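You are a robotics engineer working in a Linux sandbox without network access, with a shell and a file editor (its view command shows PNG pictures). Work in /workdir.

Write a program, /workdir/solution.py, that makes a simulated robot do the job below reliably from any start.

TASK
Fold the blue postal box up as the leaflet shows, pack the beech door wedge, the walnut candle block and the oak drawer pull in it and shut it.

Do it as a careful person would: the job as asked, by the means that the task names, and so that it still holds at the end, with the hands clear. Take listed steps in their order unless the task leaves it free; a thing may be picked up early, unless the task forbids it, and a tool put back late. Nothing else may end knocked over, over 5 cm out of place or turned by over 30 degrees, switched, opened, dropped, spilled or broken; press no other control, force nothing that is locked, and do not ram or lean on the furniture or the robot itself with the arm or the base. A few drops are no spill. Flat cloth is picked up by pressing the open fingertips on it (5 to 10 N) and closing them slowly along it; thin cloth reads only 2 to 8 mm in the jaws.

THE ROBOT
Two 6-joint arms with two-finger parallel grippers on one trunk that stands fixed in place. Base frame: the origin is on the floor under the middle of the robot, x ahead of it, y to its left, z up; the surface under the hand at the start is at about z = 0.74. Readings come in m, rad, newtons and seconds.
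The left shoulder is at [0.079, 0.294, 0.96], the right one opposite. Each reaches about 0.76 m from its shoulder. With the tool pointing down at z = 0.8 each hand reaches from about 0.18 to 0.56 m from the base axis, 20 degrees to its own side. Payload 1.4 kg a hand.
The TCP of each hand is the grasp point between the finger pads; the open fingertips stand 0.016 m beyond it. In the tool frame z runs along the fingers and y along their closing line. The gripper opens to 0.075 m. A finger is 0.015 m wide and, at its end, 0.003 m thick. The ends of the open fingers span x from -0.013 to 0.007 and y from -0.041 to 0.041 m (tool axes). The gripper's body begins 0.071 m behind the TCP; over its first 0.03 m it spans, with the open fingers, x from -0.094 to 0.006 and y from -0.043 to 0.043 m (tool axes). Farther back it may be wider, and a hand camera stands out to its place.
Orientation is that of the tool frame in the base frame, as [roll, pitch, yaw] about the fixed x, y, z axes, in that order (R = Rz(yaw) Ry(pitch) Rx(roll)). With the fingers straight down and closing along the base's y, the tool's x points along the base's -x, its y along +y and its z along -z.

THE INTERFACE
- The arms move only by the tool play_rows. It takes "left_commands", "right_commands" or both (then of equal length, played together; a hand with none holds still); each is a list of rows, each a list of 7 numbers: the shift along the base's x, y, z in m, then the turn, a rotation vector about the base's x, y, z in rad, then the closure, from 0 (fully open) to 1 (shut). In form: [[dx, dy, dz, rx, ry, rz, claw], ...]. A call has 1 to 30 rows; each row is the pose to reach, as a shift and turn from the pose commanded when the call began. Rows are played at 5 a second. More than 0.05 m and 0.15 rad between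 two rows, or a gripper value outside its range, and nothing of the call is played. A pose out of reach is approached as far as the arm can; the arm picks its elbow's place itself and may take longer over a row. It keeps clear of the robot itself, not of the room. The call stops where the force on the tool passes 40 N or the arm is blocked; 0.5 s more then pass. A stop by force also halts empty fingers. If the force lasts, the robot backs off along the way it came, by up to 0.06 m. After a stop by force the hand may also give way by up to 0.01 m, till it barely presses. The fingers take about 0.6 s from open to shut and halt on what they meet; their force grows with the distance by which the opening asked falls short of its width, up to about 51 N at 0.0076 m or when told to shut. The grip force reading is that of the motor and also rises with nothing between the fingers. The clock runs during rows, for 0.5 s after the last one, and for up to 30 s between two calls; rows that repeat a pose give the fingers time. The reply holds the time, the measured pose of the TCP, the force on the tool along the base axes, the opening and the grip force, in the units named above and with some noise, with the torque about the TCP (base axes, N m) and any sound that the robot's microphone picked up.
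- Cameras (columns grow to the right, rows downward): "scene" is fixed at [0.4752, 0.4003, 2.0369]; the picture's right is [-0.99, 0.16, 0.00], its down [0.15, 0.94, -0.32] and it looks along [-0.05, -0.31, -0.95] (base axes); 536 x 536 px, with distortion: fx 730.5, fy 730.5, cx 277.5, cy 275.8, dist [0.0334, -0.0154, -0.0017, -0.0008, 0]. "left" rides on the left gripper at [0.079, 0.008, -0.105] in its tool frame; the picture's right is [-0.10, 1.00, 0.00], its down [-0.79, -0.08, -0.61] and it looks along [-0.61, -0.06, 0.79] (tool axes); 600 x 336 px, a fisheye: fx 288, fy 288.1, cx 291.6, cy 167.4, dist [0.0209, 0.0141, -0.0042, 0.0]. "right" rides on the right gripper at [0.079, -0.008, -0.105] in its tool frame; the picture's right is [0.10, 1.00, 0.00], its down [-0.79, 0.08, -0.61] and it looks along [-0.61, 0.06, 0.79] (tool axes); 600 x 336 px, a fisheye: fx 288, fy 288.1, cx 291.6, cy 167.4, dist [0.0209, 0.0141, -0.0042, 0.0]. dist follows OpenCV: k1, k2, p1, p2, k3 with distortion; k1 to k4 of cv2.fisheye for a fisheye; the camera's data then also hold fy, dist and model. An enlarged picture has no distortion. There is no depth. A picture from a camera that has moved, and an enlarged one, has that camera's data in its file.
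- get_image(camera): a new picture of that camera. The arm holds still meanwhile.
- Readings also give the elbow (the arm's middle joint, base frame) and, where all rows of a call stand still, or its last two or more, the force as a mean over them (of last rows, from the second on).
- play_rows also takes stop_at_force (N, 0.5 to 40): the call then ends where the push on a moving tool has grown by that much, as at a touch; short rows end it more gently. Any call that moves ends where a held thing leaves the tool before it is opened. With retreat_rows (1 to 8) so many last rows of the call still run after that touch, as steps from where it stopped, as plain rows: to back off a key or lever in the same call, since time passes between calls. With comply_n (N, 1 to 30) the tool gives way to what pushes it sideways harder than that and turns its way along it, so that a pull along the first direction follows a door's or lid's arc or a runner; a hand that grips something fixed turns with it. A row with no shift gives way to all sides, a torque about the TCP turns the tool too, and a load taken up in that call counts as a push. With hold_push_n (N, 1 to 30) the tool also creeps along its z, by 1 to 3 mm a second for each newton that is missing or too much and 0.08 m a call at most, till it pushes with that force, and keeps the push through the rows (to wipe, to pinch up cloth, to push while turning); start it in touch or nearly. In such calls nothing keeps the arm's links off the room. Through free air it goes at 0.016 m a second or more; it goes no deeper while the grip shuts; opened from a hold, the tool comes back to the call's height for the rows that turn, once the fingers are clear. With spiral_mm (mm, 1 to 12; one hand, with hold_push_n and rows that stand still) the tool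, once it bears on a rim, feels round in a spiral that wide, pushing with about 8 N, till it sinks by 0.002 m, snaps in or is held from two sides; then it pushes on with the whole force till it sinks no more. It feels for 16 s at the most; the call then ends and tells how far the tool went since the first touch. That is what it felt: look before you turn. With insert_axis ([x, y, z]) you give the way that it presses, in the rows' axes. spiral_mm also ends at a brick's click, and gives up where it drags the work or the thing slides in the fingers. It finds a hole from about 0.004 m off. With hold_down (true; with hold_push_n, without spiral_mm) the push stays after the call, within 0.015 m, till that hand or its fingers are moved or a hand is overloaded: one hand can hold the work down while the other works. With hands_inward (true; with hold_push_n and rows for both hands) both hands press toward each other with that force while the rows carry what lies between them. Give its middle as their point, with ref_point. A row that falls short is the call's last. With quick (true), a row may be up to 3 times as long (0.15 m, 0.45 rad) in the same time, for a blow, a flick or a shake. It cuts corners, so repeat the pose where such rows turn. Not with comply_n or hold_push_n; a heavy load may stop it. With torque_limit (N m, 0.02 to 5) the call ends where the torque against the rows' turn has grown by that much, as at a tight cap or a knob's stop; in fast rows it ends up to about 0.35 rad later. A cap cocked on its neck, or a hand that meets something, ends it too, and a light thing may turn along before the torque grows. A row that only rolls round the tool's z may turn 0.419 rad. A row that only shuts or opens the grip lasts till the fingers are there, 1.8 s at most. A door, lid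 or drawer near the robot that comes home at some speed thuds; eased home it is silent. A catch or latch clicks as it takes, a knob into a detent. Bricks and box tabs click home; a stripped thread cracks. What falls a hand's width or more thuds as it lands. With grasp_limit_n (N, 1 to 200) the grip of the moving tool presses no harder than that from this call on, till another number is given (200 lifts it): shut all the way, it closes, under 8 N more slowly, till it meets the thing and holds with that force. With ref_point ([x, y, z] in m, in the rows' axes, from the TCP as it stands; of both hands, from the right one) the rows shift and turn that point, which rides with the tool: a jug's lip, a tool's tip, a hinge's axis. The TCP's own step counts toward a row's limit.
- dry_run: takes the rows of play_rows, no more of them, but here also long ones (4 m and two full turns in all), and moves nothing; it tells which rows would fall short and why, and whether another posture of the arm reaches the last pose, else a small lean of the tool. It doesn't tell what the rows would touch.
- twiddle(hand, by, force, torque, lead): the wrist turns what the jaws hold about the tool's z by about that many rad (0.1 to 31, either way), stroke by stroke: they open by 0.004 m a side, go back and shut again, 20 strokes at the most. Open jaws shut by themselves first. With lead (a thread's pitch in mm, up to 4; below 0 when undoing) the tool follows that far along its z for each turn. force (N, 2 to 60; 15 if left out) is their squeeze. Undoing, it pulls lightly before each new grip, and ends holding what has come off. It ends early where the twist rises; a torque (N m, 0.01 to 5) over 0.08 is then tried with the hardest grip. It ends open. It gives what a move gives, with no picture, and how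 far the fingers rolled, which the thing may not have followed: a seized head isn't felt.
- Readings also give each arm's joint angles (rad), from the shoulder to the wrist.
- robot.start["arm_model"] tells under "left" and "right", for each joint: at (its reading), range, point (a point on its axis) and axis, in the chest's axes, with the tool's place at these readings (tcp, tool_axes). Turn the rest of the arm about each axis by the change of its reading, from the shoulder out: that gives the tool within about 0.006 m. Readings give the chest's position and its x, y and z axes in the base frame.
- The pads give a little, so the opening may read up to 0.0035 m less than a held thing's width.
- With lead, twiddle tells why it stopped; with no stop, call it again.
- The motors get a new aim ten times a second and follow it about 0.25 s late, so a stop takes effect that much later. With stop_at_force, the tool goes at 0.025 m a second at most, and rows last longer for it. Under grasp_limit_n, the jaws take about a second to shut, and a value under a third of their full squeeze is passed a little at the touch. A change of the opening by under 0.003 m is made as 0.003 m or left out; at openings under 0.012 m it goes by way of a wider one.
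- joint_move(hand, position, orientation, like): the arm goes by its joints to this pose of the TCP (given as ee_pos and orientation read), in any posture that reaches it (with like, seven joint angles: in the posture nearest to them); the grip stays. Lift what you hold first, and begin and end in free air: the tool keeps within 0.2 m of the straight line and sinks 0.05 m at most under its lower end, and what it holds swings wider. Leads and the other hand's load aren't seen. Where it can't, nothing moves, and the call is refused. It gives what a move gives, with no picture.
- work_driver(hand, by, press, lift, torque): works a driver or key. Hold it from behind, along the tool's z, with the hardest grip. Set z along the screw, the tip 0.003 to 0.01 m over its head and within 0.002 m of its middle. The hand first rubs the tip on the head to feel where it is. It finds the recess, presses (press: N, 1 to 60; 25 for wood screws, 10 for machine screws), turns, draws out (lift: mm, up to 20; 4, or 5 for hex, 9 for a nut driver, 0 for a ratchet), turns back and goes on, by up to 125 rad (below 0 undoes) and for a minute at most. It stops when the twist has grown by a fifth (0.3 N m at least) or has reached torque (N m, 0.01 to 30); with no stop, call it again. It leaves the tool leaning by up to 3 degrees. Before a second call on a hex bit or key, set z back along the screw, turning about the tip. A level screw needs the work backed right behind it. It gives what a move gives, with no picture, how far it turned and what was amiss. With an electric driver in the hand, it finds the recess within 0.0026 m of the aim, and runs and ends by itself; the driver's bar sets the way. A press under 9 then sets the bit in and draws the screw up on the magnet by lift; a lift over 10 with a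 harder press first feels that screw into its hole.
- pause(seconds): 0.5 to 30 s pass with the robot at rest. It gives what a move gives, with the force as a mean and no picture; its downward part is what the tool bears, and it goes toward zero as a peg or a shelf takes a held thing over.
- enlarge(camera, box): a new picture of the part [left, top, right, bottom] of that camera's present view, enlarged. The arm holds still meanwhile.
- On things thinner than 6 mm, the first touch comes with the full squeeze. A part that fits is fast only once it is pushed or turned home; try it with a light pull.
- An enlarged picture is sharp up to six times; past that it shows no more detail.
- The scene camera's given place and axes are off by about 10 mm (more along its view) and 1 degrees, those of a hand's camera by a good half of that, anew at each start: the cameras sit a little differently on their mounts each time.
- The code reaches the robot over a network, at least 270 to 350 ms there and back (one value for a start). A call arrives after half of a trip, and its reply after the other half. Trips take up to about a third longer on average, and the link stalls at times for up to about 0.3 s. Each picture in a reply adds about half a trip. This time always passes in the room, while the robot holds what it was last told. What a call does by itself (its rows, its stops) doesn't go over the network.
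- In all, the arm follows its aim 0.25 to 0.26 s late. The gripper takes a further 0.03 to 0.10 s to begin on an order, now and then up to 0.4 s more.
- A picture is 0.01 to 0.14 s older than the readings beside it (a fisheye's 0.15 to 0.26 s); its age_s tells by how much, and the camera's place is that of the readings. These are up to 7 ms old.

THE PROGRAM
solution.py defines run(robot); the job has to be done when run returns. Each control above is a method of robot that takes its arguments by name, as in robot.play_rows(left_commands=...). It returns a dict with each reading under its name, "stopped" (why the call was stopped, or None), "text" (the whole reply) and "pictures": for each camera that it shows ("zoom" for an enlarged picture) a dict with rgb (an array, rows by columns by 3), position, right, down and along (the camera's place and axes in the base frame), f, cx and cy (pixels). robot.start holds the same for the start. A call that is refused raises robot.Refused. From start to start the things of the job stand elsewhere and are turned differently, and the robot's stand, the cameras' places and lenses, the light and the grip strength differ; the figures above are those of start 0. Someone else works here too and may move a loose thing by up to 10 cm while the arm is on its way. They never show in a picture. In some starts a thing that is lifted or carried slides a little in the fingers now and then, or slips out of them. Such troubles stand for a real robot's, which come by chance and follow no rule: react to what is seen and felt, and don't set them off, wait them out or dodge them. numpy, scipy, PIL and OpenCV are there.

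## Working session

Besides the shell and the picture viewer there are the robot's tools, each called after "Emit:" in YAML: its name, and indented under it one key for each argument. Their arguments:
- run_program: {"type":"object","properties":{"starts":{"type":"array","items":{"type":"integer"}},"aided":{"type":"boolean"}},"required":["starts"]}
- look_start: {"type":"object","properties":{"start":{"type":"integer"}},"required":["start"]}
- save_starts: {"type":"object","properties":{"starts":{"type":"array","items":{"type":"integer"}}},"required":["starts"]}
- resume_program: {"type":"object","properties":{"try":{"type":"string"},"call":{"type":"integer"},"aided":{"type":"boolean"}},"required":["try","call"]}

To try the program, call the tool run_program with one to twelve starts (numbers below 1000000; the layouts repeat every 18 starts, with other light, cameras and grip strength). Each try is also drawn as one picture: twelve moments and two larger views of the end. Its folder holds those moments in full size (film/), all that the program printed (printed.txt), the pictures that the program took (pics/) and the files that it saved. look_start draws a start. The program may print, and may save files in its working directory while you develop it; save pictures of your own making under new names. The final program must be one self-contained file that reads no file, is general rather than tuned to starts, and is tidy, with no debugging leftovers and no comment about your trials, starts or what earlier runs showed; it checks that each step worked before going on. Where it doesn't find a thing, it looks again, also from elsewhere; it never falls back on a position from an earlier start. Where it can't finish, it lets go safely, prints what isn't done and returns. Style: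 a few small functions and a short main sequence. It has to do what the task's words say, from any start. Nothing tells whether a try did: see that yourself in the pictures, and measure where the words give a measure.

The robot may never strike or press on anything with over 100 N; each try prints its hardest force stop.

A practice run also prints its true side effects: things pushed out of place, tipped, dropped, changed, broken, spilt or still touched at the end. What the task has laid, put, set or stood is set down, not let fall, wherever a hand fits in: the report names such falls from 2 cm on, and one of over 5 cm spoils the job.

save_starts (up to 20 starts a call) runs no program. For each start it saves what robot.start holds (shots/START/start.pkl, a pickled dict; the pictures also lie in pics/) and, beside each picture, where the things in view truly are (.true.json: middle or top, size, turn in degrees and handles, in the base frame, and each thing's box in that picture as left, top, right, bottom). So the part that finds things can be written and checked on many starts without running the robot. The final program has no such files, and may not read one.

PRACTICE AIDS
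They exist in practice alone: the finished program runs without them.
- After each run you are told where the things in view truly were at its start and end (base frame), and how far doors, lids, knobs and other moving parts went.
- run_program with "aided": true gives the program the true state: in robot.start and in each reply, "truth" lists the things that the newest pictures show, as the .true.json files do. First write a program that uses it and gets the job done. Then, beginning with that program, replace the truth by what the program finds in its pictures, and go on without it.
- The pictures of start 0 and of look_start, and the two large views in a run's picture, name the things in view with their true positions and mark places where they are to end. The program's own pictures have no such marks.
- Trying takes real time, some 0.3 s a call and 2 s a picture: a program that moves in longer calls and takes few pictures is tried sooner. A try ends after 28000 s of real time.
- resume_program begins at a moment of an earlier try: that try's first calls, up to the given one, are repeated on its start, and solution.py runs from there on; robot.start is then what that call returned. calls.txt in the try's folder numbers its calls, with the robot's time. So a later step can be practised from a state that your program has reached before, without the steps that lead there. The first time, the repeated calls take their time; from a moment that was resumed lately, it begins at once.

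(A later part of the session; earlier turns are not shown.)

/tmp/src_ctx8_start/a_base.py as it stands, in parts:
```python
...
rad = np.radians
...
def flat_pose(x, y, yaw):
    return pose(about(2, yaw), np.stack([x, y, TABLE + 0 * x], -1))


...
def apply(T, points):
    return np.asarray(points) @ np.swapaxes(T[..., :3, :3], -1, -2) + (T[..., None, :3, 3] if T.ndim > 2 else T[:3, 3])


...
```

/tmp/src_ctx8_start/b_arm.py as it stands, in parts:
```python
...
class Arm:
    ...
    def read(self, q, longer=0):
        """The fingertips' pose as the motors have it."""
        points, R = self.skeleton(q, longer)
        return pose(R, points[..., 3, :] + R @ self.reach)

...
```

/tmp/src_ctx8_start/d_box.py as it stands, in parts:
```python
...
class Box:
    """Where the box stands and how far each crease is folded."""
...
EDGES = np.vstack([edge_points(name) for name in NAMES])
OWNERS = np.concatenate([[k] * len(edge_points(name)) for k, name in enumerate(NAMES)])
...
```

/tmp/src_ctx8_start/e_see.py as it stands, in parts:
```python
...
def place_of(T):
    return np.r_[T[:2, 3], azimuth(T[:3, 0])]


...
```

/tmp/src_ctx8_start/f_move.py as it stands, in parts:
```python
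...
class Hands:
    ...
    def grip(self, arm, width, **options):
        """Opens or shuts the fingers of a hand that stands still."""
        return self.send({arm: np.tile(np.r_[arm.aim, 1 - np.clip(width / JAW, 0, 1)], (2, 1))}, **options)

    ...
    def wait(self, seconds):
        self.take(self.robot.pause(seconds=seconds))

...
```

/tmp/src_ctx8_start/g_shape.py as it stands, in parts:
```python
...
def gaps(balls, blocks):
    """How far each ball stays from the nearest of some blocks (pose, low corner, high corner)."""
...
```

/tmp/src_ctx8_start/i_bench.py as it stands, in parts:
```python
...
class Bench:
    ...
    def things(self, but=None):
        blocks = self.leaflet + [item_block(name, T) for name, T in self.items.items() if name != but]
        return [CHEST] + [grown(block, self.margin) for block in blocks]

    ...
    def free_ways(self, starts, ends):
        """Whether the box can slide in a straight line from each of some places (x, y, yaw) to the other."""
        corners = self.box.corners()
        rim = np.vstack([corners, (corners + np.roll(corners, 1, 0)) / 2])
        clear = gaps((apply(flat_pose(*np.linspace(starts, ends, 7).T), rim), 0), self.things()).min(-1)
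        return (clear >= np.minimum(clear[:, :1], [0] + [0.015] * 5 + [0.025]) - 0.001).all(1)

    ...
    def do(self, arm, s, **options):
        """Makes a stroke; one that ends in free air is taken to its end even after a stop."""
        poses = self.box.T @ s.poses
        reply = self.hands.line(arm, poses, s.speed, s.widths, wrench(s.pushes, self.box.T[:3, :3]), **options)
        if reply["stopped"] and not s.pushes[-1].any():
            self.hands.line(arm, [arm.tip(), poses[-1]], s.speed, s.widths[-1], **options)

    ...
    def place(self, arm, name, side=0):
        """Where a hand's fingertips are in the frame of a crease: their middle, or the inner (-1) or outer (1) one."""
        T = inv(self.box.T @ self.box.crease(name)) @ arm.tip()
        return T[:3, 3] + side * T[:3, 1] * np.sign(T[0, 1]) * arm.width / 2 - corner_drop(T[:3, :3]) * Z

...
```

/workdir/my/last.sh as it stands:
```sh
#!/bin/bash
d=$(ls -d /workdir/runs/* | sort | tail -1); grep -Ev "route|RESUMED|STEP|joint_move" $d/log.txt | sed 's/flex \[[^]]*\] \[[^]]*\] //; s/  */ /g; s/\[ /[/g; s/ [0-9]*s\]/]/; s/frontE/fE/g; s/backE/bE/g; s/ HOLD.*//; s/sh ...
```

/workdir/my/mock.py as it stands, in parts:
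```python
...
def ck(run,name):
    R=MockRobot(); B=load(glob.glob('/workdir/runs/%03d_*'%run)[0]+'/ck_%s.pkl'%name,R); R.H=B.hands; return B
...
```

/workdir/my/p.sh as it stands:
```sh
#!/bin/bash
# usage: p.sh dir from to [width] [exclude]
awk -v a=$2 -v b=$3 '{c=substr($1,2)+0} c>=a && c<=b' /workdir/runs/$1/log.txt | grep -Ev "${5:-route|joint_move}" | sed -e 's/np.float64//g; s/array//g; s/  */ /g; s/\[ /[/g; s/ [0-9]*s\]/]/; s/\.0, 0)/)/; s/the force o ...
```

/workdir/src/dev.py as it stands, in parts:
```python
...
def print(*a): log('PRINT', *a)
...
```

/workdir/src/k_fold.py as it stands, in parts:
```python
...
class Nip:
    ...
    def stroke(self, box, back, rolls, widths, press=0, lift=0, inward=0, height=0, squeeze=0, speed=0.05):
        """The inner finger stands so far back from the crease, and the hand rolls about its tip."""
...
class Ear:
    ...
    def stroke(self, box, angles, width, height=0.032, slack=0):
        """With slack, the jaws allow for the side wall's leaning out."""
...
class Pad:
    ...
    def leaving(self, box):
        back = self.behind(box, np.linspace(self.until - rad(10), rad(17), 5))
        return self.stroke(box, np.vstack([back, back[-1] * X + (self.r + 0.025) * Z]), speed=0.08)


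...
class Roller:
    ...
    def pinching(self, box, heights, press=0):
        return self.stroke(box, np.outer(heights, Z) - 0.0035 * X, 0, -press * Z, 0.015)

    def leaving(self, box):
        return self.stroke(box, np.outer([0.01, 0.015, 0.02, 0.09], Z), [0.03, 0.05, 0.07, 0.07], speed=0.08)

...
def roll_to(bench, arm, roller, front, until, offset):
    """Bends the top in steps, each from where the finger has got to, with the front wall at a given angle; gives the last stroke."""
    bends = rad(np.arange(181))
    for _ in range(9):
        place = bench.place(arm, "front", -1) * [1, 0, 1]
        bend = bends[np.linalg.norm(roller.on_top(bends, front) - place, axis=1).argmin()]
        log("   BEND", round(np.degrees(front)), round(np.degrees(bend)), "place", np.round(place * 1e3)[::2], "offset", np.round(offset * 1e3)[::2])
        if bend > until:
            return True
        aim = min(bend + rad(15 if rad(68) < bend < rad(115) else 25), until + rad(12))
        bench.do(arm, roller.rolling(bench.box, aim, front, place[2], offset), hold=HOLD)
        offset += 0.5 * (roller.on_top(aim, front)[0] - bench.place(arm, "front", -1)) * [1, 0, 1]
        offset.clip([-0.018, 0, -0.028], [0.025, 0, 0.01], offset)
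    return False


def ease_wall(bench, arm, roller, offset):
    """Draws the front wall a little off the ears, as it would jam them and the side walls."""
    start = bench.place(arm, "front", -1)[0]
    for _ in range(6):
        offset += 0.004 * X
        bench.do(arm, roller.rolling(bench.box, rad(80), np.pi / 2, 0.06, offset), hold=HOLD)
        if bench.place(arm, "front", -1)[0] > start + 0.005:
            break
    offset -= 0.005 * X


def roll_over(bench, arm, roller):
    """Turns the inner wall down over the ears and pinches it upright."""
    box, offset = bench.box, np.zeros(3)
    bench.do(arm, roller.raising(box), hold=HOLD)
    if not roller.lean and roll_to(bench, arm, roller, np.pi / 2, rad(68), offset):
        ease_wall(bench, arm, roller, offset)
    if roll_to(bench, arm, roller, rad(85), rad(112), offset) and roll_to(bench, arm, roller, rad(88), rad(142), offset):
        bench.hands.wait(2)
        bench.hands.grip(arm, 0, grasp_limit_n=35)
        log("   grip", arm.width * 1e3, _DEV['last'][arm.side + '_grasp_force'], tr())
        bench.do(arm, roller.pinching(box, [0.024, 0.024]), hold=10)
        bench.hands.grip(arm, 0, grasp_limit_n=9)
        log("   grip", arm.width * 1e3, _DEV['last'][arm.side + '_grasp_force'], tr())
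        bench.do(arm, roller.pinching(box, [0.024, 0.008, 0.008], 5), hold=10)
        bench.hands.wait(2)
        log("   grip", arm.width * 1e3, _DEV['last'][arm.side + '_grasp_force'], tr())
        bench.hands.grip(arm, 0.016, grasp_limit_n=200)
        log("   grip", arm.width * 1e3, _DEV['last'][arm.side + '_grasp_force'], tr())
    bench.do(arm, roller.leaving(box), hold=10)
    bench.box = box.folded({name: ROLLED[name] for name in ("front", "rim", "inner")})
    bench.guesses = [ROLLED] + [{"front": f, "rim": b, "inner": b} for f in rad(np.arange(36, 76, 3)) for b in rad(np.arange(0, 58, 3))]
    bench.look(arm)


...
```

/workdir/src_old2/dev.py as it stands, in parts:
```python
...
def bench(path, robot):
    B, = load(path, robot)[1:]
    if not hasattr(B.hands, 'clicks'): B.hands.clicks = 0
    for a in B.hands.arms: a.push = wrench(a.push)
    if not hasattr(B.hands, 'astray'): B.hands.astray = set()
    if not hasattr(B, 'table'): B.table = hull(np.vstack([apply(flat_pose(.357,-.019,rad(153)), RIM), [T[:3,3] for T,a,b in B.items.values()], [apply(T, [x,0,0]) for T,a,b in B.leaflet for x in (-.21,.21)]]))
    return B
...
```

Emit:
resume_program:
  try: "062_start3"
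  call: 211
  aided: true

```text
start 3: the program ran to its end; ended at 528 s after 30 calls; force stops 0; side effects: none; picture: runs/065_start3/film.png
truly, at the start (base frame, m): blue postal box middle [0.441, -0.014, 0.741], turned 124.0 degrees; beech door wedge middle [0.748, 0.218, 0.754], turned 150.0 degrees; blue postal box inside top [0.44, -0.015, 0.743], turned 124.0 degrees; walnut candle block middle [0.643, 0.159, 0.754], turned 165.0 degrees; oak drawer pull middle [0.536, 0.213, 0.754], turned -47.0 degrees; blue postal box back wall middle [0.352, -0.074, 0.741], turned to -0.0 degrees (shut 90.0, open 0.0); blue postal box lid middle [0.268, -0.131, 0.741], turned to 0.0 degrees (shut 90.0, open 0.0); blue postal box right back ear middle [0.29, 0.019, 0.741], turned to 0.0 degrees (shut 90.0, open 0.0); blue postal box right lid wing middle [0.208, -0.048, 0.741], turned to 0.0 degrees (shut 90.0, open 0.0); blue postal box left back ear middle [0.415, -0.166, 0.741], turned to 0.0 degrees (shut 90.0, open 0.0); blue postal box left lid wing middle [0.322, -0.217, 0.741], turned to 0.0 degrees (shut 90.0, open 0.0); blue postal box lid flap middle [0.187, -0.185, 0.741], turned to 0.0 degrees (shut 90.0, open 0.0); blue postal box right side middle [0.378, 0.079, 0.741], turned to 0.0 degrees (shut 90.0, open 0.0); blue postal box left side middle [0.504, -0.107, 0.741], turned to 0.0 degrees (shut 90.0, open 0.0); blue postal box right front ear middle [0.468, 0.139, 0.741], turned to -0.0 degrees (shut 90.0, open 0.0); blue postal box front wall middle [0.53, 0.046, 0.741], turned to -0.0 degrees (shut 90.0, open 0.0)
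truly, at the end (base frame, m): blue postal box middle [0.4, -0.028, 0.742], turned -177.0 degrees; beech door wedge middle [0.748, 0.218, 0.754], turned 150.0 degrees; blue postal box inside top [0.4, -0.029, 0.743], turned -177.0 degrees; walnut candle block middle [0.643, 0.159, 0.754], turned 165.0 degrees; oak drawer pull middle [0.536, 0.213, 0.754], turned -47.0 degrees; blue postal box wall top middle [0.396, 0.051, 0.793], turned to 82.3 degrees (shut 90.0, open 0.0); blue postal box inner wall middle [0.396, 0.047, 0.768], turned to 96.8 degrees (shut 90.0, open 0.0); blue postal box front wall middle [0.396, 0.054, 0.767], turned to 89.5 degrees (shut 90.0, open 0.0); blue postal box right front ear middle [0.338, 0.048, 0.768], turned to 89.6 degrees (shut 90.0, open 0.0); blue postal box back wall middle [0.404, -0.135, 0.742], turned to -0.0 degrees (shut 90.0, open 0.0); blue postal box right back ear middle [0.345, -0.111, 0.768], turned to 84.8 degrees (shut 90.0, open 0.0); blue postal box left back ear middle [0.462, -0.107, 0.768], turned to 82.7 degrees (shut 90.0, open 0.0); blue postal box lid middle [0.409, -0.237, 0.741], turned to 0.0 degrees (shut 90.0, open 0.0); blue postal box right side middle [0.313, -0.032, 0.767], turned to 88.8 degrees (shut 90.0, open 0.0); blue postal box left side middle [0.486, -0.024, 0.767], turned to 88.8 degrees (shut 90.0, open 0.0); blue postal box right lid wing middle [0.307, -0.245, 0.742], turned to 0.2 degrees (shut 90.0, open 0.0)
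truly, parts that move: blue postal box back wall turns from 90 (shut) to 0 (open) degrees: -0 at the start, -0 to 3.7 on the way, -0 at the end; blue postal box lid turns from 90 (shut) to 0 (open) degrees: 0 at the start, -0.1 to 0.1 on the way, 0 at the end; blue postal box right back ear turns from 90 (shut) to 0 (open) degrees: 0 at the start, 0 to 84.8 on the way, 84.8 at the end; blue postal box right lid wing turns from 90 (shut) to 0 (open) degrees: 0 at the start, 0 to 0.2 on the way, 0.2 at the end; blue postal box left back ear turns from 90 (shut) to 0 (open) degrees: 0 at the start, 0 to 82.7 on the way, 82.7 at the end; blue postal box left lid wing turns from 90 (shut) to 0 (open) degrees: 0 at the start, 0 to 1 on the way, 0.9 at the end; blue postal box lid flap turns from 90 (shut) to 0 (open) degrees: 0 at the start, 0 to 0 on the way, 0 at the end; blue postal box right side turns from 90 (shut) to 0 (open) degrees: 0 at the start, 0 to 91.8 on the way, 88.8 at the end
```

```bash
/workdir/my/last.sh
```

```text
[211] plan ['front'] 0.017 left p[-0. -208. 90.] cam -0 lean 15 to -0
[214] look 0.69 0.1s moved 0 err 0.1 0.5 0.1 bE+:+4 | 
[216] at [2 -96 91] off [2 2 1] F [6 -9 1] w44 front=82 rim=27 inner=6
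[216] BEND 90 19 place [-7. 88.] offset [0. 0.]
[217] at [2 -76 81] off [2 10 -3] F [5 -7 2] w50 front=92 rim=38 inner=10 fE+=101 fE-=106
[217] BEND 90 58 place [-31. 78.] offset [5. 1.]
[218] at [2 -71 69] off [2 8 2] F [5 -4 6] w50 rim=55 inner=12 side+=81 fE+=104 side-=82
[218] BEND 90 77 place [-36. 66.] offset [7. -1.]
[219] at [1 -73 66] off [1 12 1] F [-6 6 4] w50 front=91 rim=58 fE+=103 fE-=101
[220] at [1 -74 67] off [1 15 1] F [-5 7 3] w50 front=90 fE+=102 fE-=100
[221] at [1 -76 67] off [1 16 2] F [-4 6 2] w50 front=88 rim=60 fE+=98 fE-=96
[221] BEND 85 83 place [-30. 65.] offset [14. -1.]
[222] at [1 -76 60] off [1 14 2] F [-1 2 8] w50 front=86 rim=70 inner=14 side+=84 fE+=99 side-=84 fE-=97
[222] BEND 85 93 place [-31. 58.] offset [14. -2.]
[223] at [0 -78 51] off [0 11 0] F [0 2 7] w50 front=83 rim=89 inner=13 side+=90 fE+=97 side-=89 fE-=94
[223] BEND 85 109 place [-28. 49.] offset [13. -2.]
[224] at [0 -79 48] off [0 10 7] F [-1 2 10] w50 front=82 rim=92 inner=14 side+=91 fE+=96 side-=90 fE-=93
[224] BEND 85 115 place [-28. 46.] offset [11. -5.]
[224] BEND 88 112 place [-28. 46.] offset [11. -5.]
[225] at [2 -77 44] off [2 8 10] F [4 -3 11] w50 front=84 rim=89 inner=23 side+=92 side-=91 fE-=94
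[225] BEND 88 117 place [-30. 42.] offset [10. -8.]
[226] at [1 -73 42] off [1 6 21] F [6 -5 15] w35 rim=84 inner=33 fE-=93
[226] BEND 88 123 place [-26. 40.] offset [8. -15.]
[227] at [1 -76 11] off [1 3 0] F [-1 1 5] w31 front=89 rim=97 inner=62 side+=90 fE+=90 side-=90 fE-=90
[227] BEND 88 165 place [-21. 8.] offset [6. -7.]
[229] grip 18.600 28.000 front=90 rim=79 inner=88 side+=89 side-=89 box=(401, -28, -178.0, 0)
[230] at [2 -79 18] off [2 -1 -10] F [-2 1 -8] w9 rim=71.2 inner=108.9 back=2 side+=88 side-=88 box=(400, -28, -178.0, 2)
[231] grip 9.500 13.200 back=4 box=(400, -28, -178.0, 4)
[232] at [3 -81 10] off [3 -3 -1] F [3 -2 8] w9 rim=74.4 inner=105.8 back=0 side+=89 side-=89 box=(400, -28, -177.0, 0)
[233] grip 9.100 11.000 rim=74.8 inner=105.4
[234] grip 16.300 0.300 rim=75.8 inner=103.2
[235] at [-4 -82 93] off [-4 -1 0] F [0 1 -2] w70 rim=76.4 inner=102.6
[237] look 0.67 1.4s moved 2 err 0.6 1.5 0.2 bE+:+3 | rim=76.5 inner=102.5
[238] TEXT ['heard: click, click']
[238] at [-2 -75 70] off [-2 0 1] F [-1 -2 -3] w4 rim=82.3 inner=96.8
[241] look 0.70 0.1s moved 1 err 0.4 0.5 0.2 bE+:+3 | 
[241] CHECKPOINT 4 call 241 real 103 front=90 rim=82.3 inner=96.8 side+=89 bE+=85 fE+=90 side-=89 wing-=1? bE-=83 fE-=90 box=(400, -28, -177.0, 0)
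```

```bash
cd /workdir; python3 - <<'E'
s=open('src/k_fold.py').read()
s=s.replace('''        if bench.place(arm, "front", -1)[0] > start + 0.005:
            break
    offset -= 0.005 * X
''','''        if bench.place(arm, "front", -1)[0] > start + 0.004:
            break
    offset -= 0.004 * X
''')
a=s.index('    if roll_to(bench, arm, roller, rad(85)'); b=s.index('    bench.do(arm, roller.leaving(box), hold=10)')
s=s[:a]+'''    if roll_to(bench, arm, roller, rad(87), rad(142), offset):
        bench.hands.wait(2)
        bench.hands.grip(arm, 0)
        bench.do(arm, roller.pinching(box, [0.018] * 2), hold=10)
        bench.hands.grip(arm, 0, grasp_limit_n=9)       # held gently, the tabs drop into the mouths of their slots
        bench.do(arm, roller.pinching(box, [0.018, 0.007, 0.007], 5), hold=10)
        bench.hands.wait(2)
        bench.hands.grip(arm, 0.016, grasp_limit_n=200)
'''+s[b:]
s=s.replace("for _ in range(9):\n        place = bench.place","for _ in range(12):\n        place = bench.place")
s=s.replace('''        return self.stroke(box, np.outer(heights, Z) - 0.0035 * X, 0, -press * Z, 0.015)''','''        return self.stroke(box, np.outer(heights, Z) - 0.0035 * X, 0, -press * Z, 0.03)''')
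open('src/k_fold.py','w').write(s)
E
for s in 8 14; do echo == $s; grep -n "TEXT\|STEP\|PRINT\|SLIDE" runs/062_start$s/log.txt | sed 's/(the readings.*//' | cut -c1-170 | tail -22; ls runs/062_start$s | grep -v "look_\|ck_\|item_\|tours_"; done
```

```text
== 8
1:[0 0s] STEP 0 finding the things
107:[55 96s] STEP 1 folding the side walls up
127:[74 153s] TEXT ['stopped in row 13 (right hand): the force on the tool passed its limit at 40 N 
180:[129 308s] STEP 2 folding the ears in
184:[132 316s] PRINT the box has been moved
195:[149 362s] SLIDE from [  0.381  -0.166 129.797] to [  0.38   -0.06  177.801]
199:[156 381s] TEXT ['heard: thud']
206:[166 398s] TEXT ['stopped in row 4 (left hand): the held thing left the tool; the commanded pose is now the measured one']
216:[181 433s] TEXT ['stopped in row 4 (right hand): the held thing left the tool; the commanded pose is now the measured one']
222:[188 451s] SLIDE from [  0.378  -0.065 178.36 ] to [  0.36  -0.03 178.36]
237:[211 499s] STEP 3 folding the front wall up
239:[211 499s] SLIDE from [  0.356  -0.031 177.828] to [  0.44   -0.09  153.826]
267:[247 590s] STEP 4 rolling the inner wall in
295:[271 634s] PRINT the inner wall's tabs don't click home
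304:[284 670s] TEXT ['stopped in row 4 (left hand): the held thing left the tool; the commanded pose is now the measured one']
317:[297 690s] PRINT the inner wall's tabs don't click home
327:[311 726s] TEXT ['stopped in row 3 (left hand): the held thing left the tool; the commanded pose is now the measured one']
340:[324 747s] PRINT the inner wall's tabs don't click home
350:[338 783s] TEXT ['stopped in row 4 (left hand): the held thing left the tool; the commanded pose is now the measured one']
361:[350 802s] PRINT the inner wall's tabs don't click home
calls.txt
film
film.png
log.txt
pics
printed.txt
solution.py
== 14
1:[0 0s] STEP 0 finding the things
107:[54 94s] STEP 1 folding the side walls up
122:[68 138s] TEXT ['stopped in row 13 (right hand): the force on the tool passed its limit at 40 N 
175:[124 293s] STEP 2 folding the ears in
191:[148 358s] SLIDE from [  0.347  -0.125 131.946] to [  0.4    -0.06  167.949]
195:[155 380s] TEXT ['heard: thud']
213:[182 444s] STEP 3 folding the front wall up
215:[182 444s] SLIDE from [  0.393  -0.058 169.617] to [  0.34   -0.15  169.617]
243:[219 522s] STEP 4 rolling the inner wall in
267:[241 565s] PRINT the inner wall's tabs don't click home
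276:[254 597s] TEXT ['stopped in row 4 (left hand): the held thing left the tool; the commanded pose is now the measured one']
289:[267 617s] PRINT the inner wall's tabs don't click home
308:[292 666s] PRINT the inner wall's tabs don't click home
326:[316 718s] PRINT the inner wall's tabs don't click home
calls.txt
film
film.png
log.txt
pics
printed.txt
solution.py
```

```bash
cd /workdir; my/p.sh 062_start14 124 158 190 'joint_move'; echo; my/p.sh 062_start8 129 158 190 joint_move; grep -n "thud" runs/06[12]*/log.txt
```

```text
[124] CHECKPOINT 1 call 124 real 496 side+=82 backE+=1 frontE+=1 side-=82 box=(342, -115, 131)
[124] STEP 2 folding the ears in
[124] plan ['front ear+'] 0.014 left p[90. -112. 75.] cam 89 lean 0 to -180 HOLD p[-60. 180. 4.] cam -69 lean 45 to -150
[124] route 0.100 2.899 0.000
[127] look 0.50 0.1s moved 5 err -1.7 -0.3 -0.3 | 
[129] at [89 -112 31] off [0 1 -1] flex [-1 0 1] [0 0 0] F [-1 -1 3] w44 
[131] at [74 -44 30] off [0 3 -2] flex [1 2 -3] [0 0 1] F [-5 1 -4] w3 side+=89 frontE+=156
[133] at [50 -82 78] off [-3 0 3] flex [-2 1 1] [0 1 0] F [2 0 -3] w21 side+=84 frontE+=90
[136] look 0.61 0.4s moved 2 err 0.2 0.7 -0.2 | 
[136] plan ['front ear-'] 0.005 right p[-93. -122. 75.] cam -45 lean 12 to 135 HOLD p[-50. -170. 4.] cam 50 lean 30 to -30
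[136] route 0.100 1.141 0.000
[139] look 0.56 0.1s moved 1 err 0.6 0.2 -0.2 | 
[141] at [-91 -122 33] off [0 0 1] flex [-1 0 2] [0 0 0] F [-1 0 2] w65 box=(344, -116, 130)
[143] at [-71 -37 30] off [-1 1 -2] flex [-1 2 -4] [1 0 -2] F [-5 -9 1] w4 front=-1 side-=92 frontE-=150 box=(348, -122, 133)
[145] at [-43 -84 74] off [-1 0 -1] flex [0 1 -3] [0 0 0] F [0 -1 -4] w18 front=0 side-=82 frontE-=88
[148] look 0.56 0.4s moved 19 err 0.0 1.4 -0.1 | 
[148] plan ['back ear-'] -0.004 right p[-93. 122. 75.] cam 90 lean 0 to -180 HOLD p[-0. -110. 4.] cam 24 lean 12 to -0
[148] SLIDE from [0.347 -0.125 131.946] to [0.4 -0.06 167.949]
[148] plan ['floor'] 0.020 left p[89. -40. 84.] cam -90 lean 0 to -180
[148] route 0.100 2.183 0.000
[151] look 0.58 0.1s moved 1 err -0.1 0.9 0.1 | 
[155] TEXT ['heard: thud']
[158] look 0.74 0.1s moved 3 err 0.1 0.6 0.0 | box=(400, -54, 169)
[158] slid [0.55 -3.01 0.207]
[158] plan ['back ear-'] 0.016 right p[-93. 122. 75.] cam 90 lean 0 to -180 HOLD p[-50. -170. 4.] cam -47 lean 12 to -90
[158] route 0 2.161 0.000

[129] CHECKPOINT 1 call 129 real 521 side+=81 side-=83 box=(368, -182, 121)
[129] STEP 2 folding the ears in
[129] plan ['front ear+'] 0.009 left p[94. -112. 75.] cam 90 lean 0 to 90 HOLD p[-50. -170. 7.] cam 111 lean 45 to 150
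[129] route 0 4.448 0.000
[132] look 0.66 0.1s moved 43 err 0.0 -0.6 0.1 | side-=67 box=(382, -167, 129)
[132] PRINT the box has been moved
[135] route 0 4.448 0.000
[137] look 0.79 0.1s moved 1 err -0.8 -0.0 -0.0 | 
[137] plan ['front ear+'] 0.012 left p[94. -112. 75.] cam 90 lean 0 to 90 HOLD p[-60. 180. 6.] cam 0 lean 30 to 180
[137] route 0 4.395 0.000
[140] look 0.70 0.1s moved 1 err -0.2 -1.1 0.0 | 
[142] at [92 -109 32] off [0 3 0] flex [0 3 2] [0 0 0] F [-1 -1 3] w44 
[144] at [67 -50 31] off [0 1 -1] flex [0 0 0] [0 0 1] F [11 0 1] w3 side+=90 frontE+=143 box=(381, -167, 129)
[146] at [53 -88 75] off [-1 -1 0] flex [0 -1 -2] [0 0 0] F [1 0 -4] w18 side+=80 frontE+=83
[149] look 0.70 0.4s moved 1 err -0.2 -0.5 -0.0 | 
[149] plan ['front ear-'] 0.006 right p[-104. -122. 75.] cam -45 lean 12 to 135 HOLD p[50. -170. 3.] cam 96 lean 12 to -0
[149] SLIDE from [0.381 -0.166 129.797] to [0.38 -0.06 177.801]
[149] plan ['floor'] 0.015 left p[92. 40. 84.] cam -90 lean 25 to -90
[149] route 0 1.631 0.000
[152] look 0.73 0.1s moved 1 err -1.3 0.1 -0.2 | 
[156] TEXT ['heard: thud']
runs/061_start1/log.txt:246:[228 533s] TEXT ['heard: thud']
runs/062_start14/log.txt:195:[155 380s] TEXT ['heard: thud']
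runs/062_start8/log.txt:199:[156 381s] TEXT ['heard: thud']
```

View /workdir/runs/062_start14/film.png

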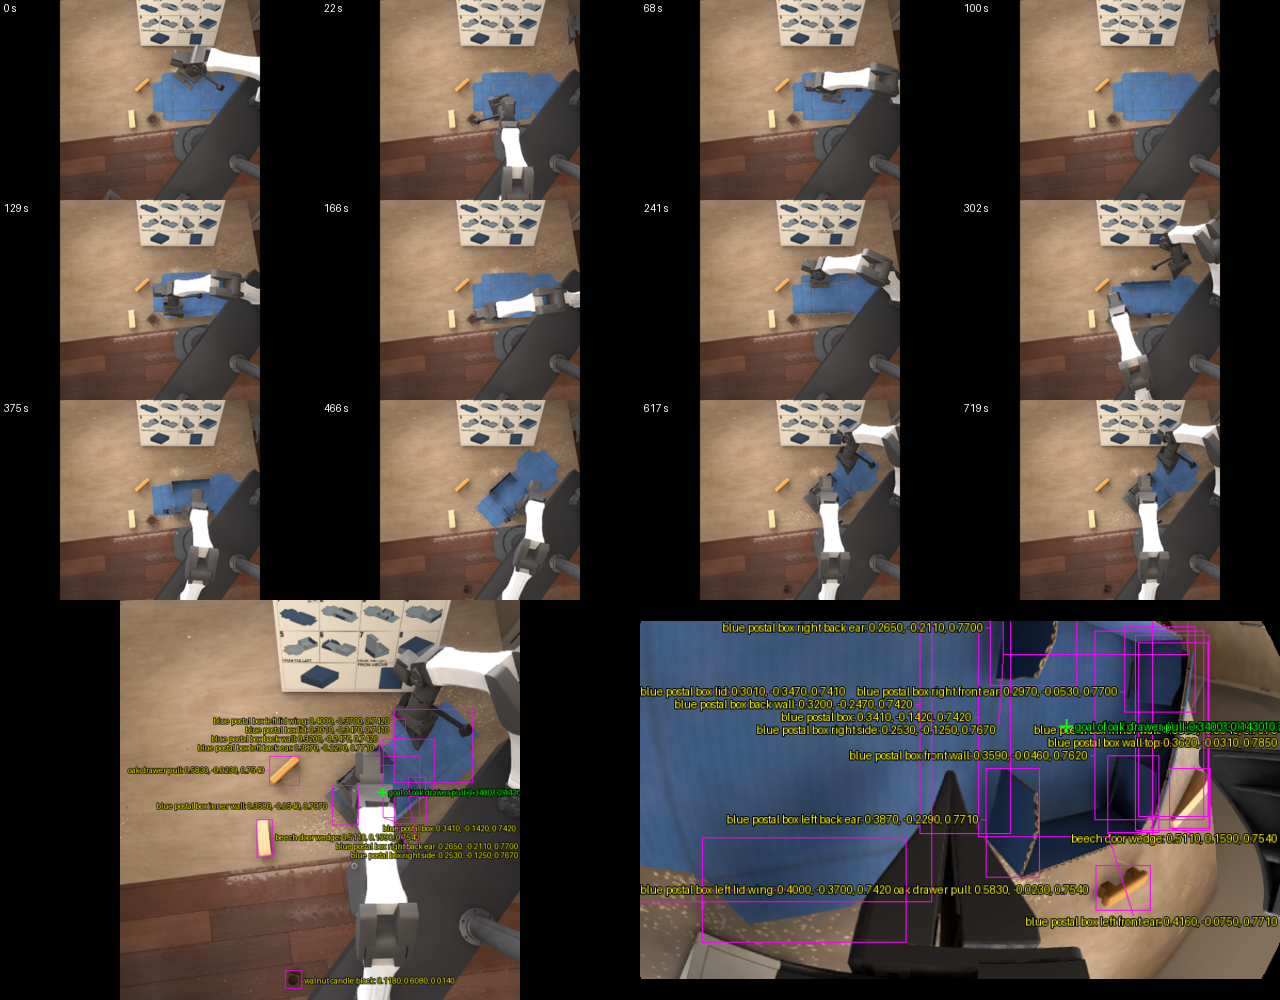

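```bash
cd /workdir; cat my/off.py | head -60; grep -n "\] G " runs/062_start{8,14}/log.txt runs/061_start1/log.txt | cut -c1-250; my/p.sh 061_start1 215 230 190 joint_move; sed -n 1,104p src/j_setup.py
```

```text
"""offline: exec the sources, then a snippet"""
import os,sys,numpy as np
os.makedirs('/tmp/mock',exist_ok=True); os.chdir('/tmp/mock')
import glob
src=''.join(open(f).read() for f in sorted(glob.glob('/workdir/src/[a-z]_*.py')))+open('/workdir/src/dev.py').read()+open('/workdir/my/vv.py').read()+open('/workdir/my/mock.py').read()
open('/tmp/mock/all.py','w').write(src)
G={'__name__':'<run_path>'}; exec(compile(src,'/tmp/mock/all.py','exec'),G)
G['print']=print; G['log']=lambda *a:print(*[('%.3f'%x if isinstance(x,float) else x) for x in a]); G['publish']()
exec(compile(open('/workdir/'+sys.argv[1]).read() if len(sys.argv)>1 else sys.stdin.read(),'snip','exec'),G)
runs/062_start8/log.txt:105:[55 96s] G [0.71  0.534 0.452] {'beech': array([1., 3., 1.]), 'walnut': array([ 0., -1., 90.]), 'oak': array([  2.,  -2., 179.])}
runs/062_start14/log.txt:105:[54 94s] G [-1.574  1.143 -0.454] {'beech': array([ 1., -0.,  1.]), 'walnut': array([-1., -0.,  0.]), 'oak': array([-1.,  0., -1.])}
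runs/061_start1/log.txt:105:[56 100s] G [-7.042 -7.321 -1.082] {'beech': array([ 2.,  3., -0.]), 'walnut': array([   1.,    1., -178.]), 'oak': array([   1.,   -1., -180.])}
[215] look 0.73 0.1s moved 1 err -1.2 -0.0 0.2 | 
[222] look 0.65 0.1s moved 120 err -0.7 0.6 0.0 | side-=86 box=(374, -33, 108)
[222] slid [-9.245 -4.23 19.066]
[222] plan ['back ear-'] -1 
[222] SLIDE from [0.384 -0.039 107.438] to [0.42 0.03 155.442]
[222] plan ['floor'] 0.020 left p[90. 40. 84.] cam 90 lean 0 to -180
[222] route 0 4.459 0.000
[225] look 0.60 0.1s moved 1 err 0.3 0.5 0.0 | 
[228] TEXT ['heard: thud']


# ---------------------------------------------------------------- finding everything

def closer(bench, view, points):
    """The scene camera's view enlarged round some points; a hand's view as it is."""
    return view if view.picture.get("model") == "fisheye" else bench.scene_view(points)


def spot(bench, name, view):
    """Looks for an item on the table, and closely at what seems to be it."""
    T = spot_item(view, name, [item_block(*item) for item in bench.items.items()] + bench.contents())
    if T is None:
        return False
    close = past_walls(closer(bench, view, apply(T, 2 * item_corners(name))), bench.box, T[:3, 3])
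    T, (match,) = fit_item([close], name, place_of(T), [0.018, 0.018, np.pi])
    log("spot", name, place_of(T), match)
    if match > 0.35:
        bench.items[name] = T
    return match > 0.35


def survey(bench):
    """Finds the blank, the leaflet and the items, with the arms out of the way."""
    view = bench.scene_view()
    bench.leaflet = find_leaflet(view) or bench.leaflet
    blank = find_box([view], Box(np.eye(4))) or find_box([bench.hand_view(arm) for arm in bench.hands.arms], Box(np.eye(4)))
    if blank is None or not bench.leaflet:
        raise Failed("the blank or the leaflet isn't to be seen")
    bench.box, bench.items = blank, {}
    for name in SIZES:
        spot(bench, name, view)
    feet = apply(bench.leaflet[0][0] @ inv(LEAFLET_FACE), [[x, y, 0] for x in (-0.21, 0.21) for y in (0, 0.15)])
    known = np.vstack([apply(blank.T, 0.8 * blank.corners()), feet, *(apply(T, item_corners(name)) for name, T in bench.items.items())])
    bench.table = find_table(view, known)


def viewpoints(bench, arm):
    """Joint angles from which a hand's camera sees much of the blank, each as unlike those before as can be."""
    middle = (HOME + bench.box.T[:2, 3]) / 2
    places = np.r_[middle, TABLE + 0.11] + bench.rng.uniform(-1, 1, (2500, 3)) * [0.12, 0.2, 0.035]
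    T = pose(leaning(*(bench.rng.uniform(0, 1, (2500, 3)) * [2 * np.pi, 2 * np.pi, 0.75]).T), places)
    q, middles, radii, room = elbow_room(arm, T, JAW, 0 * Z, bench.things(), [])
    other = bench.hands.other(arm)
    room = np.minimum(room, ball_gap((middles[0], radii), arm_balls(other, standby(other), JAW)) - 0.08)
    rim = apply(inv(T @ arm.mount) @ bench.box.T, EDGES[EDGES[:, 6] > 0, :3][::4])
    x, y = np.moveaxis(project(bench.hands.robot.start["pictures"][arm.side], np.eye(4), rim), -1, 0)
    seen = (np.abs(x - 300) < 270) & (y > 20) & (y < np.where(np.abs(x - 300) < 150, 150, 310)) & (rim[..., 2] > 0)
    sight = (seen / np.linalg.norm(rim, axis=-1).clip(0.25)).sum(1) * (room > 0.012)
    q = q[np.argsort(-sight)[:max((sight > 0.5 * sight.max()).sum(), 20)]]
    picked = [0]
    for _ in range(9):
        picked.append((np.abs(q[:, None] - q[picked]) * [2, 2, 2, 1, 1.5, 0.7]).sum(-1).min(1).argmax())
    return sorted(q[picked], key=lambda angles: angles[5])


def tour(bench, arm):
    """Pictures of the blank by a hand's camera, each with the joints' angles and the ways they came."""
    other, shots = bench.hands.other(arm), []
    for q in viewpoints(bench, arm):
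        bench.travel({arm: q} if shots else {arm: q, other: standby(other)}, {arm: JAW})
        shots.append((bench.hands.picture(arm.side), arm.q, arm.way))
    return shots


def sightings(arm, shots, blank):
    """Where an arm's camera stood for each shot that shows the blank, and where the fingertips are in its pictures."""
    sights = []
    for picture, q, way in shots:
        if sight := sight_blank(View(picture, arm.camera(q, way), (0.02, 0.08)), blank):
            sights.append((q, way, inv(blank.T) @ sight[0], sight[1]))
    if len(sights) < 6:
        raise Failed("a hand's camera doesn't find the blank")
    return sights, shots[0][0], fingertip_pixels(arm, [shot[0] for shot in shots])


def blank_in_scene(bench):
    """The blank's pose by the scene camera alone."""
    view = bench.scene_view(apply(bench.box.T, bench.box.corners()), (0.01, 0.02))
    sight = sight_blank(view, bench.box)
    if sight is None:
        raise Failed("the scene camera doesn't find the blank")
    return view.T @ inv(sight[0]) @ bench.box.T


def calibrate(bench):
    """Measures the errors of the arms and the cameras on views of the flat blank."""
    bench.leaflet = find_leaflet(bench.scene_view())
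    bench.stand_by()
    survey(bench)
    before = blank_in_scene(bench)
    tours = {arm: tour(bench, arm) for arm in bench.hands.arms}
    bench.stand_by()
    after = blank_in_scene(bench)
    blank = bench.box.T
    for _ in range(3):
        blank, errors, misfit = fit_arms({arm: sightings(arm, tours[arm], Box(blank)) for arm in tours}, place_of(blank))
        bench.hands.left.error, bench.hands.right.error = errors
    if misfit > 0.8 or np.abs(place_of(inv(before) @ after)).max() > 0.005:
        raise Failed("the views of the blank don't agree")
    bench.scene, bench.margin = blank @ inv(after) @ bench.scene, 0
    survey(bench)
    bench.box = Box(blank)
    bench.look()
```

```bash
cd /workdir; cat my/mock.py | head -70; python3 my/off.py <<'E'
B = ck('062_start14', 1) if 'ck' in globals() else None
print({n: np.round(place_of(T),3) for n,T in B.items.items()})
B.box = Box(flat_pose(0.347,-0.125,rad(131.946)), B.box.angles | {'front ear+':rad(88),'front ear-':rad(88)})
here=place_of(B.box.T); end=np.array([[0.4,-0.06,rad(167.95)]])
corners=B.box.corners(); rim=np.vstack([corners,(corners+np.roll(corners,1,0))/2])
for n in (7,25):
    print(np.round(1e3*gaps((apply(flat_pose(*np.linspace(here,end,n).T),rim),0),B.things()).min(-1)))
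pts=EDGES[:,:3]
print(np.round(1e3*gaps((apply(flat_pose(*np.linspace(here,end,25).T),pts[np.isin(OWNERS,[1,2,3])]),0),B.things()).min(-1)))
E
```

```text
class MockRobot:
    Refused=KeyError
    def __init__(s,start={}): s.start=start; s.t=0; s.n=0; s.H=None
    def rep(s): s.n+=1; return dict(stopped=None,text='',pictures={'zoom':None,'left':None,'right':None,'scene':None},t=s.t)
    def play_rows(s,**k):
        r=s.rep()
        for a in s.H.arms:
            rows=k.get(a.side+'_commands')
            if rows is None: continue
            rows=np.array(rows); assert len(rows)<=30 and np.isfinite(rows).all()
            d=np.diff(np.vstack([np.zeros(7),rows]),axis=0); assert np.linalg.norm(d[:,:3],axis=1).max()<.05
            T=a.read(a.aim)@pose(p=[0,0,-.018]); T=pose(turn(rows[-1,3:6])@T[:3,:3],T[:3,3]+rows[-1,:3])@pose(p=[0,0,.018])
            r.update({a.side+'_joint angles':np.insert(a.goal+(a.error[3]+PLAY)*-a.way,2,0),a.side+'_grip_width':max(.075*(1-rows[-1,6]),.025*s.__dict__.get('holding',0)),a.side+'_force':[0,0,0]}); n=len(rows)
        s.t+=n*.2+.85; r['t']=s.t
        return r
    def pause(s,seconds): s.t+=seconds; return s.rep()
    def __getattr__(s,n): return lambda **k:s.rep()
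def mock_mode():
    def look(B,arm=None):
        a=B.box.angles; B.guesses=[]
        for n in a:
            if n[:4]=='wing' and a[n]>rad(80): a[n]=rad(98)
        if a['inner']>1: B.hands.clicks=2; a.update(ROLLED)
        if a['lid']>1: a.update(SHUT)
        return 0
    Bench.look=look; Bench.hand_view=lambda *a:None; Bench.scene_view=lambda *a:None; _DEV['notes']=False
    globals().update(refit=lambda B,name,*a:True, holds_item=lambda arm:True, keep=lambda *a:None)
def ck(run,name):
    R=MockRobot(); B=load(glob.glob('/workdir/runs/%03d_*'%run)[0]+'/ck_%s.pkl'%name,R); R.H=B.hands; return B
def mock_bench(i,park=True):
    s=start(i); R=MockRobot(s); B=Bench(R); R.H=B.hands; b,it=truth(i); B.margin=0
    v=scene_view(i) or View(s['pictures']['scene'],camera_pose(s['pictures']['scene']))
    B.box=Box(flat_pose(*b)); B.leaflet=find_leaflet(v); B.items={n:flat_pose(*p) for n,p in it.items()}
    feet = apply(B.leaflet[0][0] @ inv(LEAFLET_FACE), [[x, y, 0] for x in (-0.21, 0.21) for y in (0, 0.15)])
    known = np.vstack([apply(B.box.T, 0.8 * B.box.corners()), feet, *(apply(T, item_corners(name)) for name, T in B.items.items())])
    B.table = find_table(v, known); B.v=v; B.known=hull(known)
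    if park: B.stand_by()
    return B
def rehearse(B,first=1,last=10,verbose=False):
    out=[]; t0=time.time(); old=log
    def lg(*a):
        if verbose: old(*a)
        if a[0]=='STEP': out.append('|')
        if a[0]=='plan' and a[1]!=['floor']: out.append('%.0f'%(a[2]*1e3))
        if a[0]=='SLIDE from': out.append('S(%.0f,%.0f,%.0f)'%tuple(a[3]*[100,100,1]))
        if a[0]=='carry': out.append('%s%.0f'%(a[1][0],a[2]*1e3))
        if a[0]=='draw': out.append('D%.0f'%(a[3]*1e3))
        if a[0]=='route' and a[3]>.003: out.append('r%.0f'%(a[3]*1e3))
        if a[0]=='FAILED': out.append('FAILED')
    globals().update(log=lg, print=lambda *a: out.append('!'+str(a[0])[:20]))
    try: steps(B,first,last)
    finally: globals().update(log=old, print=_print)
    R=getattr(B.hands.robot,'r',B.hands.robot) if isinstance(B.hands.robot,Spy) else B.hands.robot
    return ' '.join(out)+' t=%.0f calls=%d cpu=%.0f'%(R.t,R.n,time.time()-t0)Traceback (most recent call last):
  File "/workdir/my/off.py", line 9, in <module>
    exec(compile(open('/workdir/'+sys.argv[1]).read() if len(sys.argv)>1 else sys.stdin.read(),'snip','exec'),G)
    ~~~~^^^^^^^^^^^^^^^^^^^^^^^^^^^^^^^^^^^^^^^^^^^^^^^^^^^^^^^^^^^^^^^^^^^^^^^^^^^^^^^^^^^^^^^^^^^^^^^^^^^^^^^^
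  File "snip", line 1, in <module>
  File "/tmp/mock/all.py", line 2411, in ck
    R=MockRobot(); B=load(glob.glob('/workdir/runs/%03d_*'%run)[0]+'/ck_%s.pkl'%name,R); R.H=B.hands; return B
                                    ~~~~~~~~~~~~~~~~~~~~~~^~~~
TypeError: %d format: a real number is required, not str
```

```bash
cd /workdir; sed -i "s#glob.glob('/workdir/runs/%03d_\*'%run)\[0\]#glob.glob('/workdir/runs/'+(run if isinstance(run,str) else '%03d_*'%run))[0]#" my/mock.py; python3 my/off.py <<'E'
B = ck('062_start14', 1)
print({n: np.round(place_of(T),3) for n,T in B.items.items()})
B.box = Box(flat_pose(0.347,-0.125,rad(131.946)), B.box.angles | {'front ear+':rad(88),'front ear-':rad(88)})
here=place_of(B.box.T); end=np.array([[0.4,-0.06,rad(167.95)]])
corners=B.box.corners(); rim=np.vstack([corners,(corners+np.roll(corners,1,0))/2])
for n in (7,25):
    print(np.round(1e3*gaps((apply(flat_pose(*np.linspace(here,end,n).T),rim),0),B.things()).min(-1)))
pts=EDGES[:,:3]
print(np.round(1e3*gaps((apply(flat_pose(*np.linspace(here,end,25).T),pts[np.isin(OWNERS,[1,2,3])]),0),B.things()).min(-1)))
print(B.free_ways(here,end))
E
```

```text
{'beech': array([ 0.514,  0.155, -0.759]), 'walnut': array([ 0.42 ,  0.09 , -0.105]), 'oak': array([ 0.584, -0.028,  1.414])}
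[[0. 0. 0. 0. 6. 0. 0.]]
[[0. 0. 0. 0. 0. 0. 0. 0. 0. 0. 0. 0. 0. 0. 4. 7. 6. 4. 2. 0. 0. 0. 0. 0. 0.]]
[[2. 0. 0. 0. 0. 0. 0. 0. 0. 0. 0. 0. 0. 0. 0. 0. 0. 0. 0. 0. 0. 0. 0. 0. 0.]]
[ True]
```

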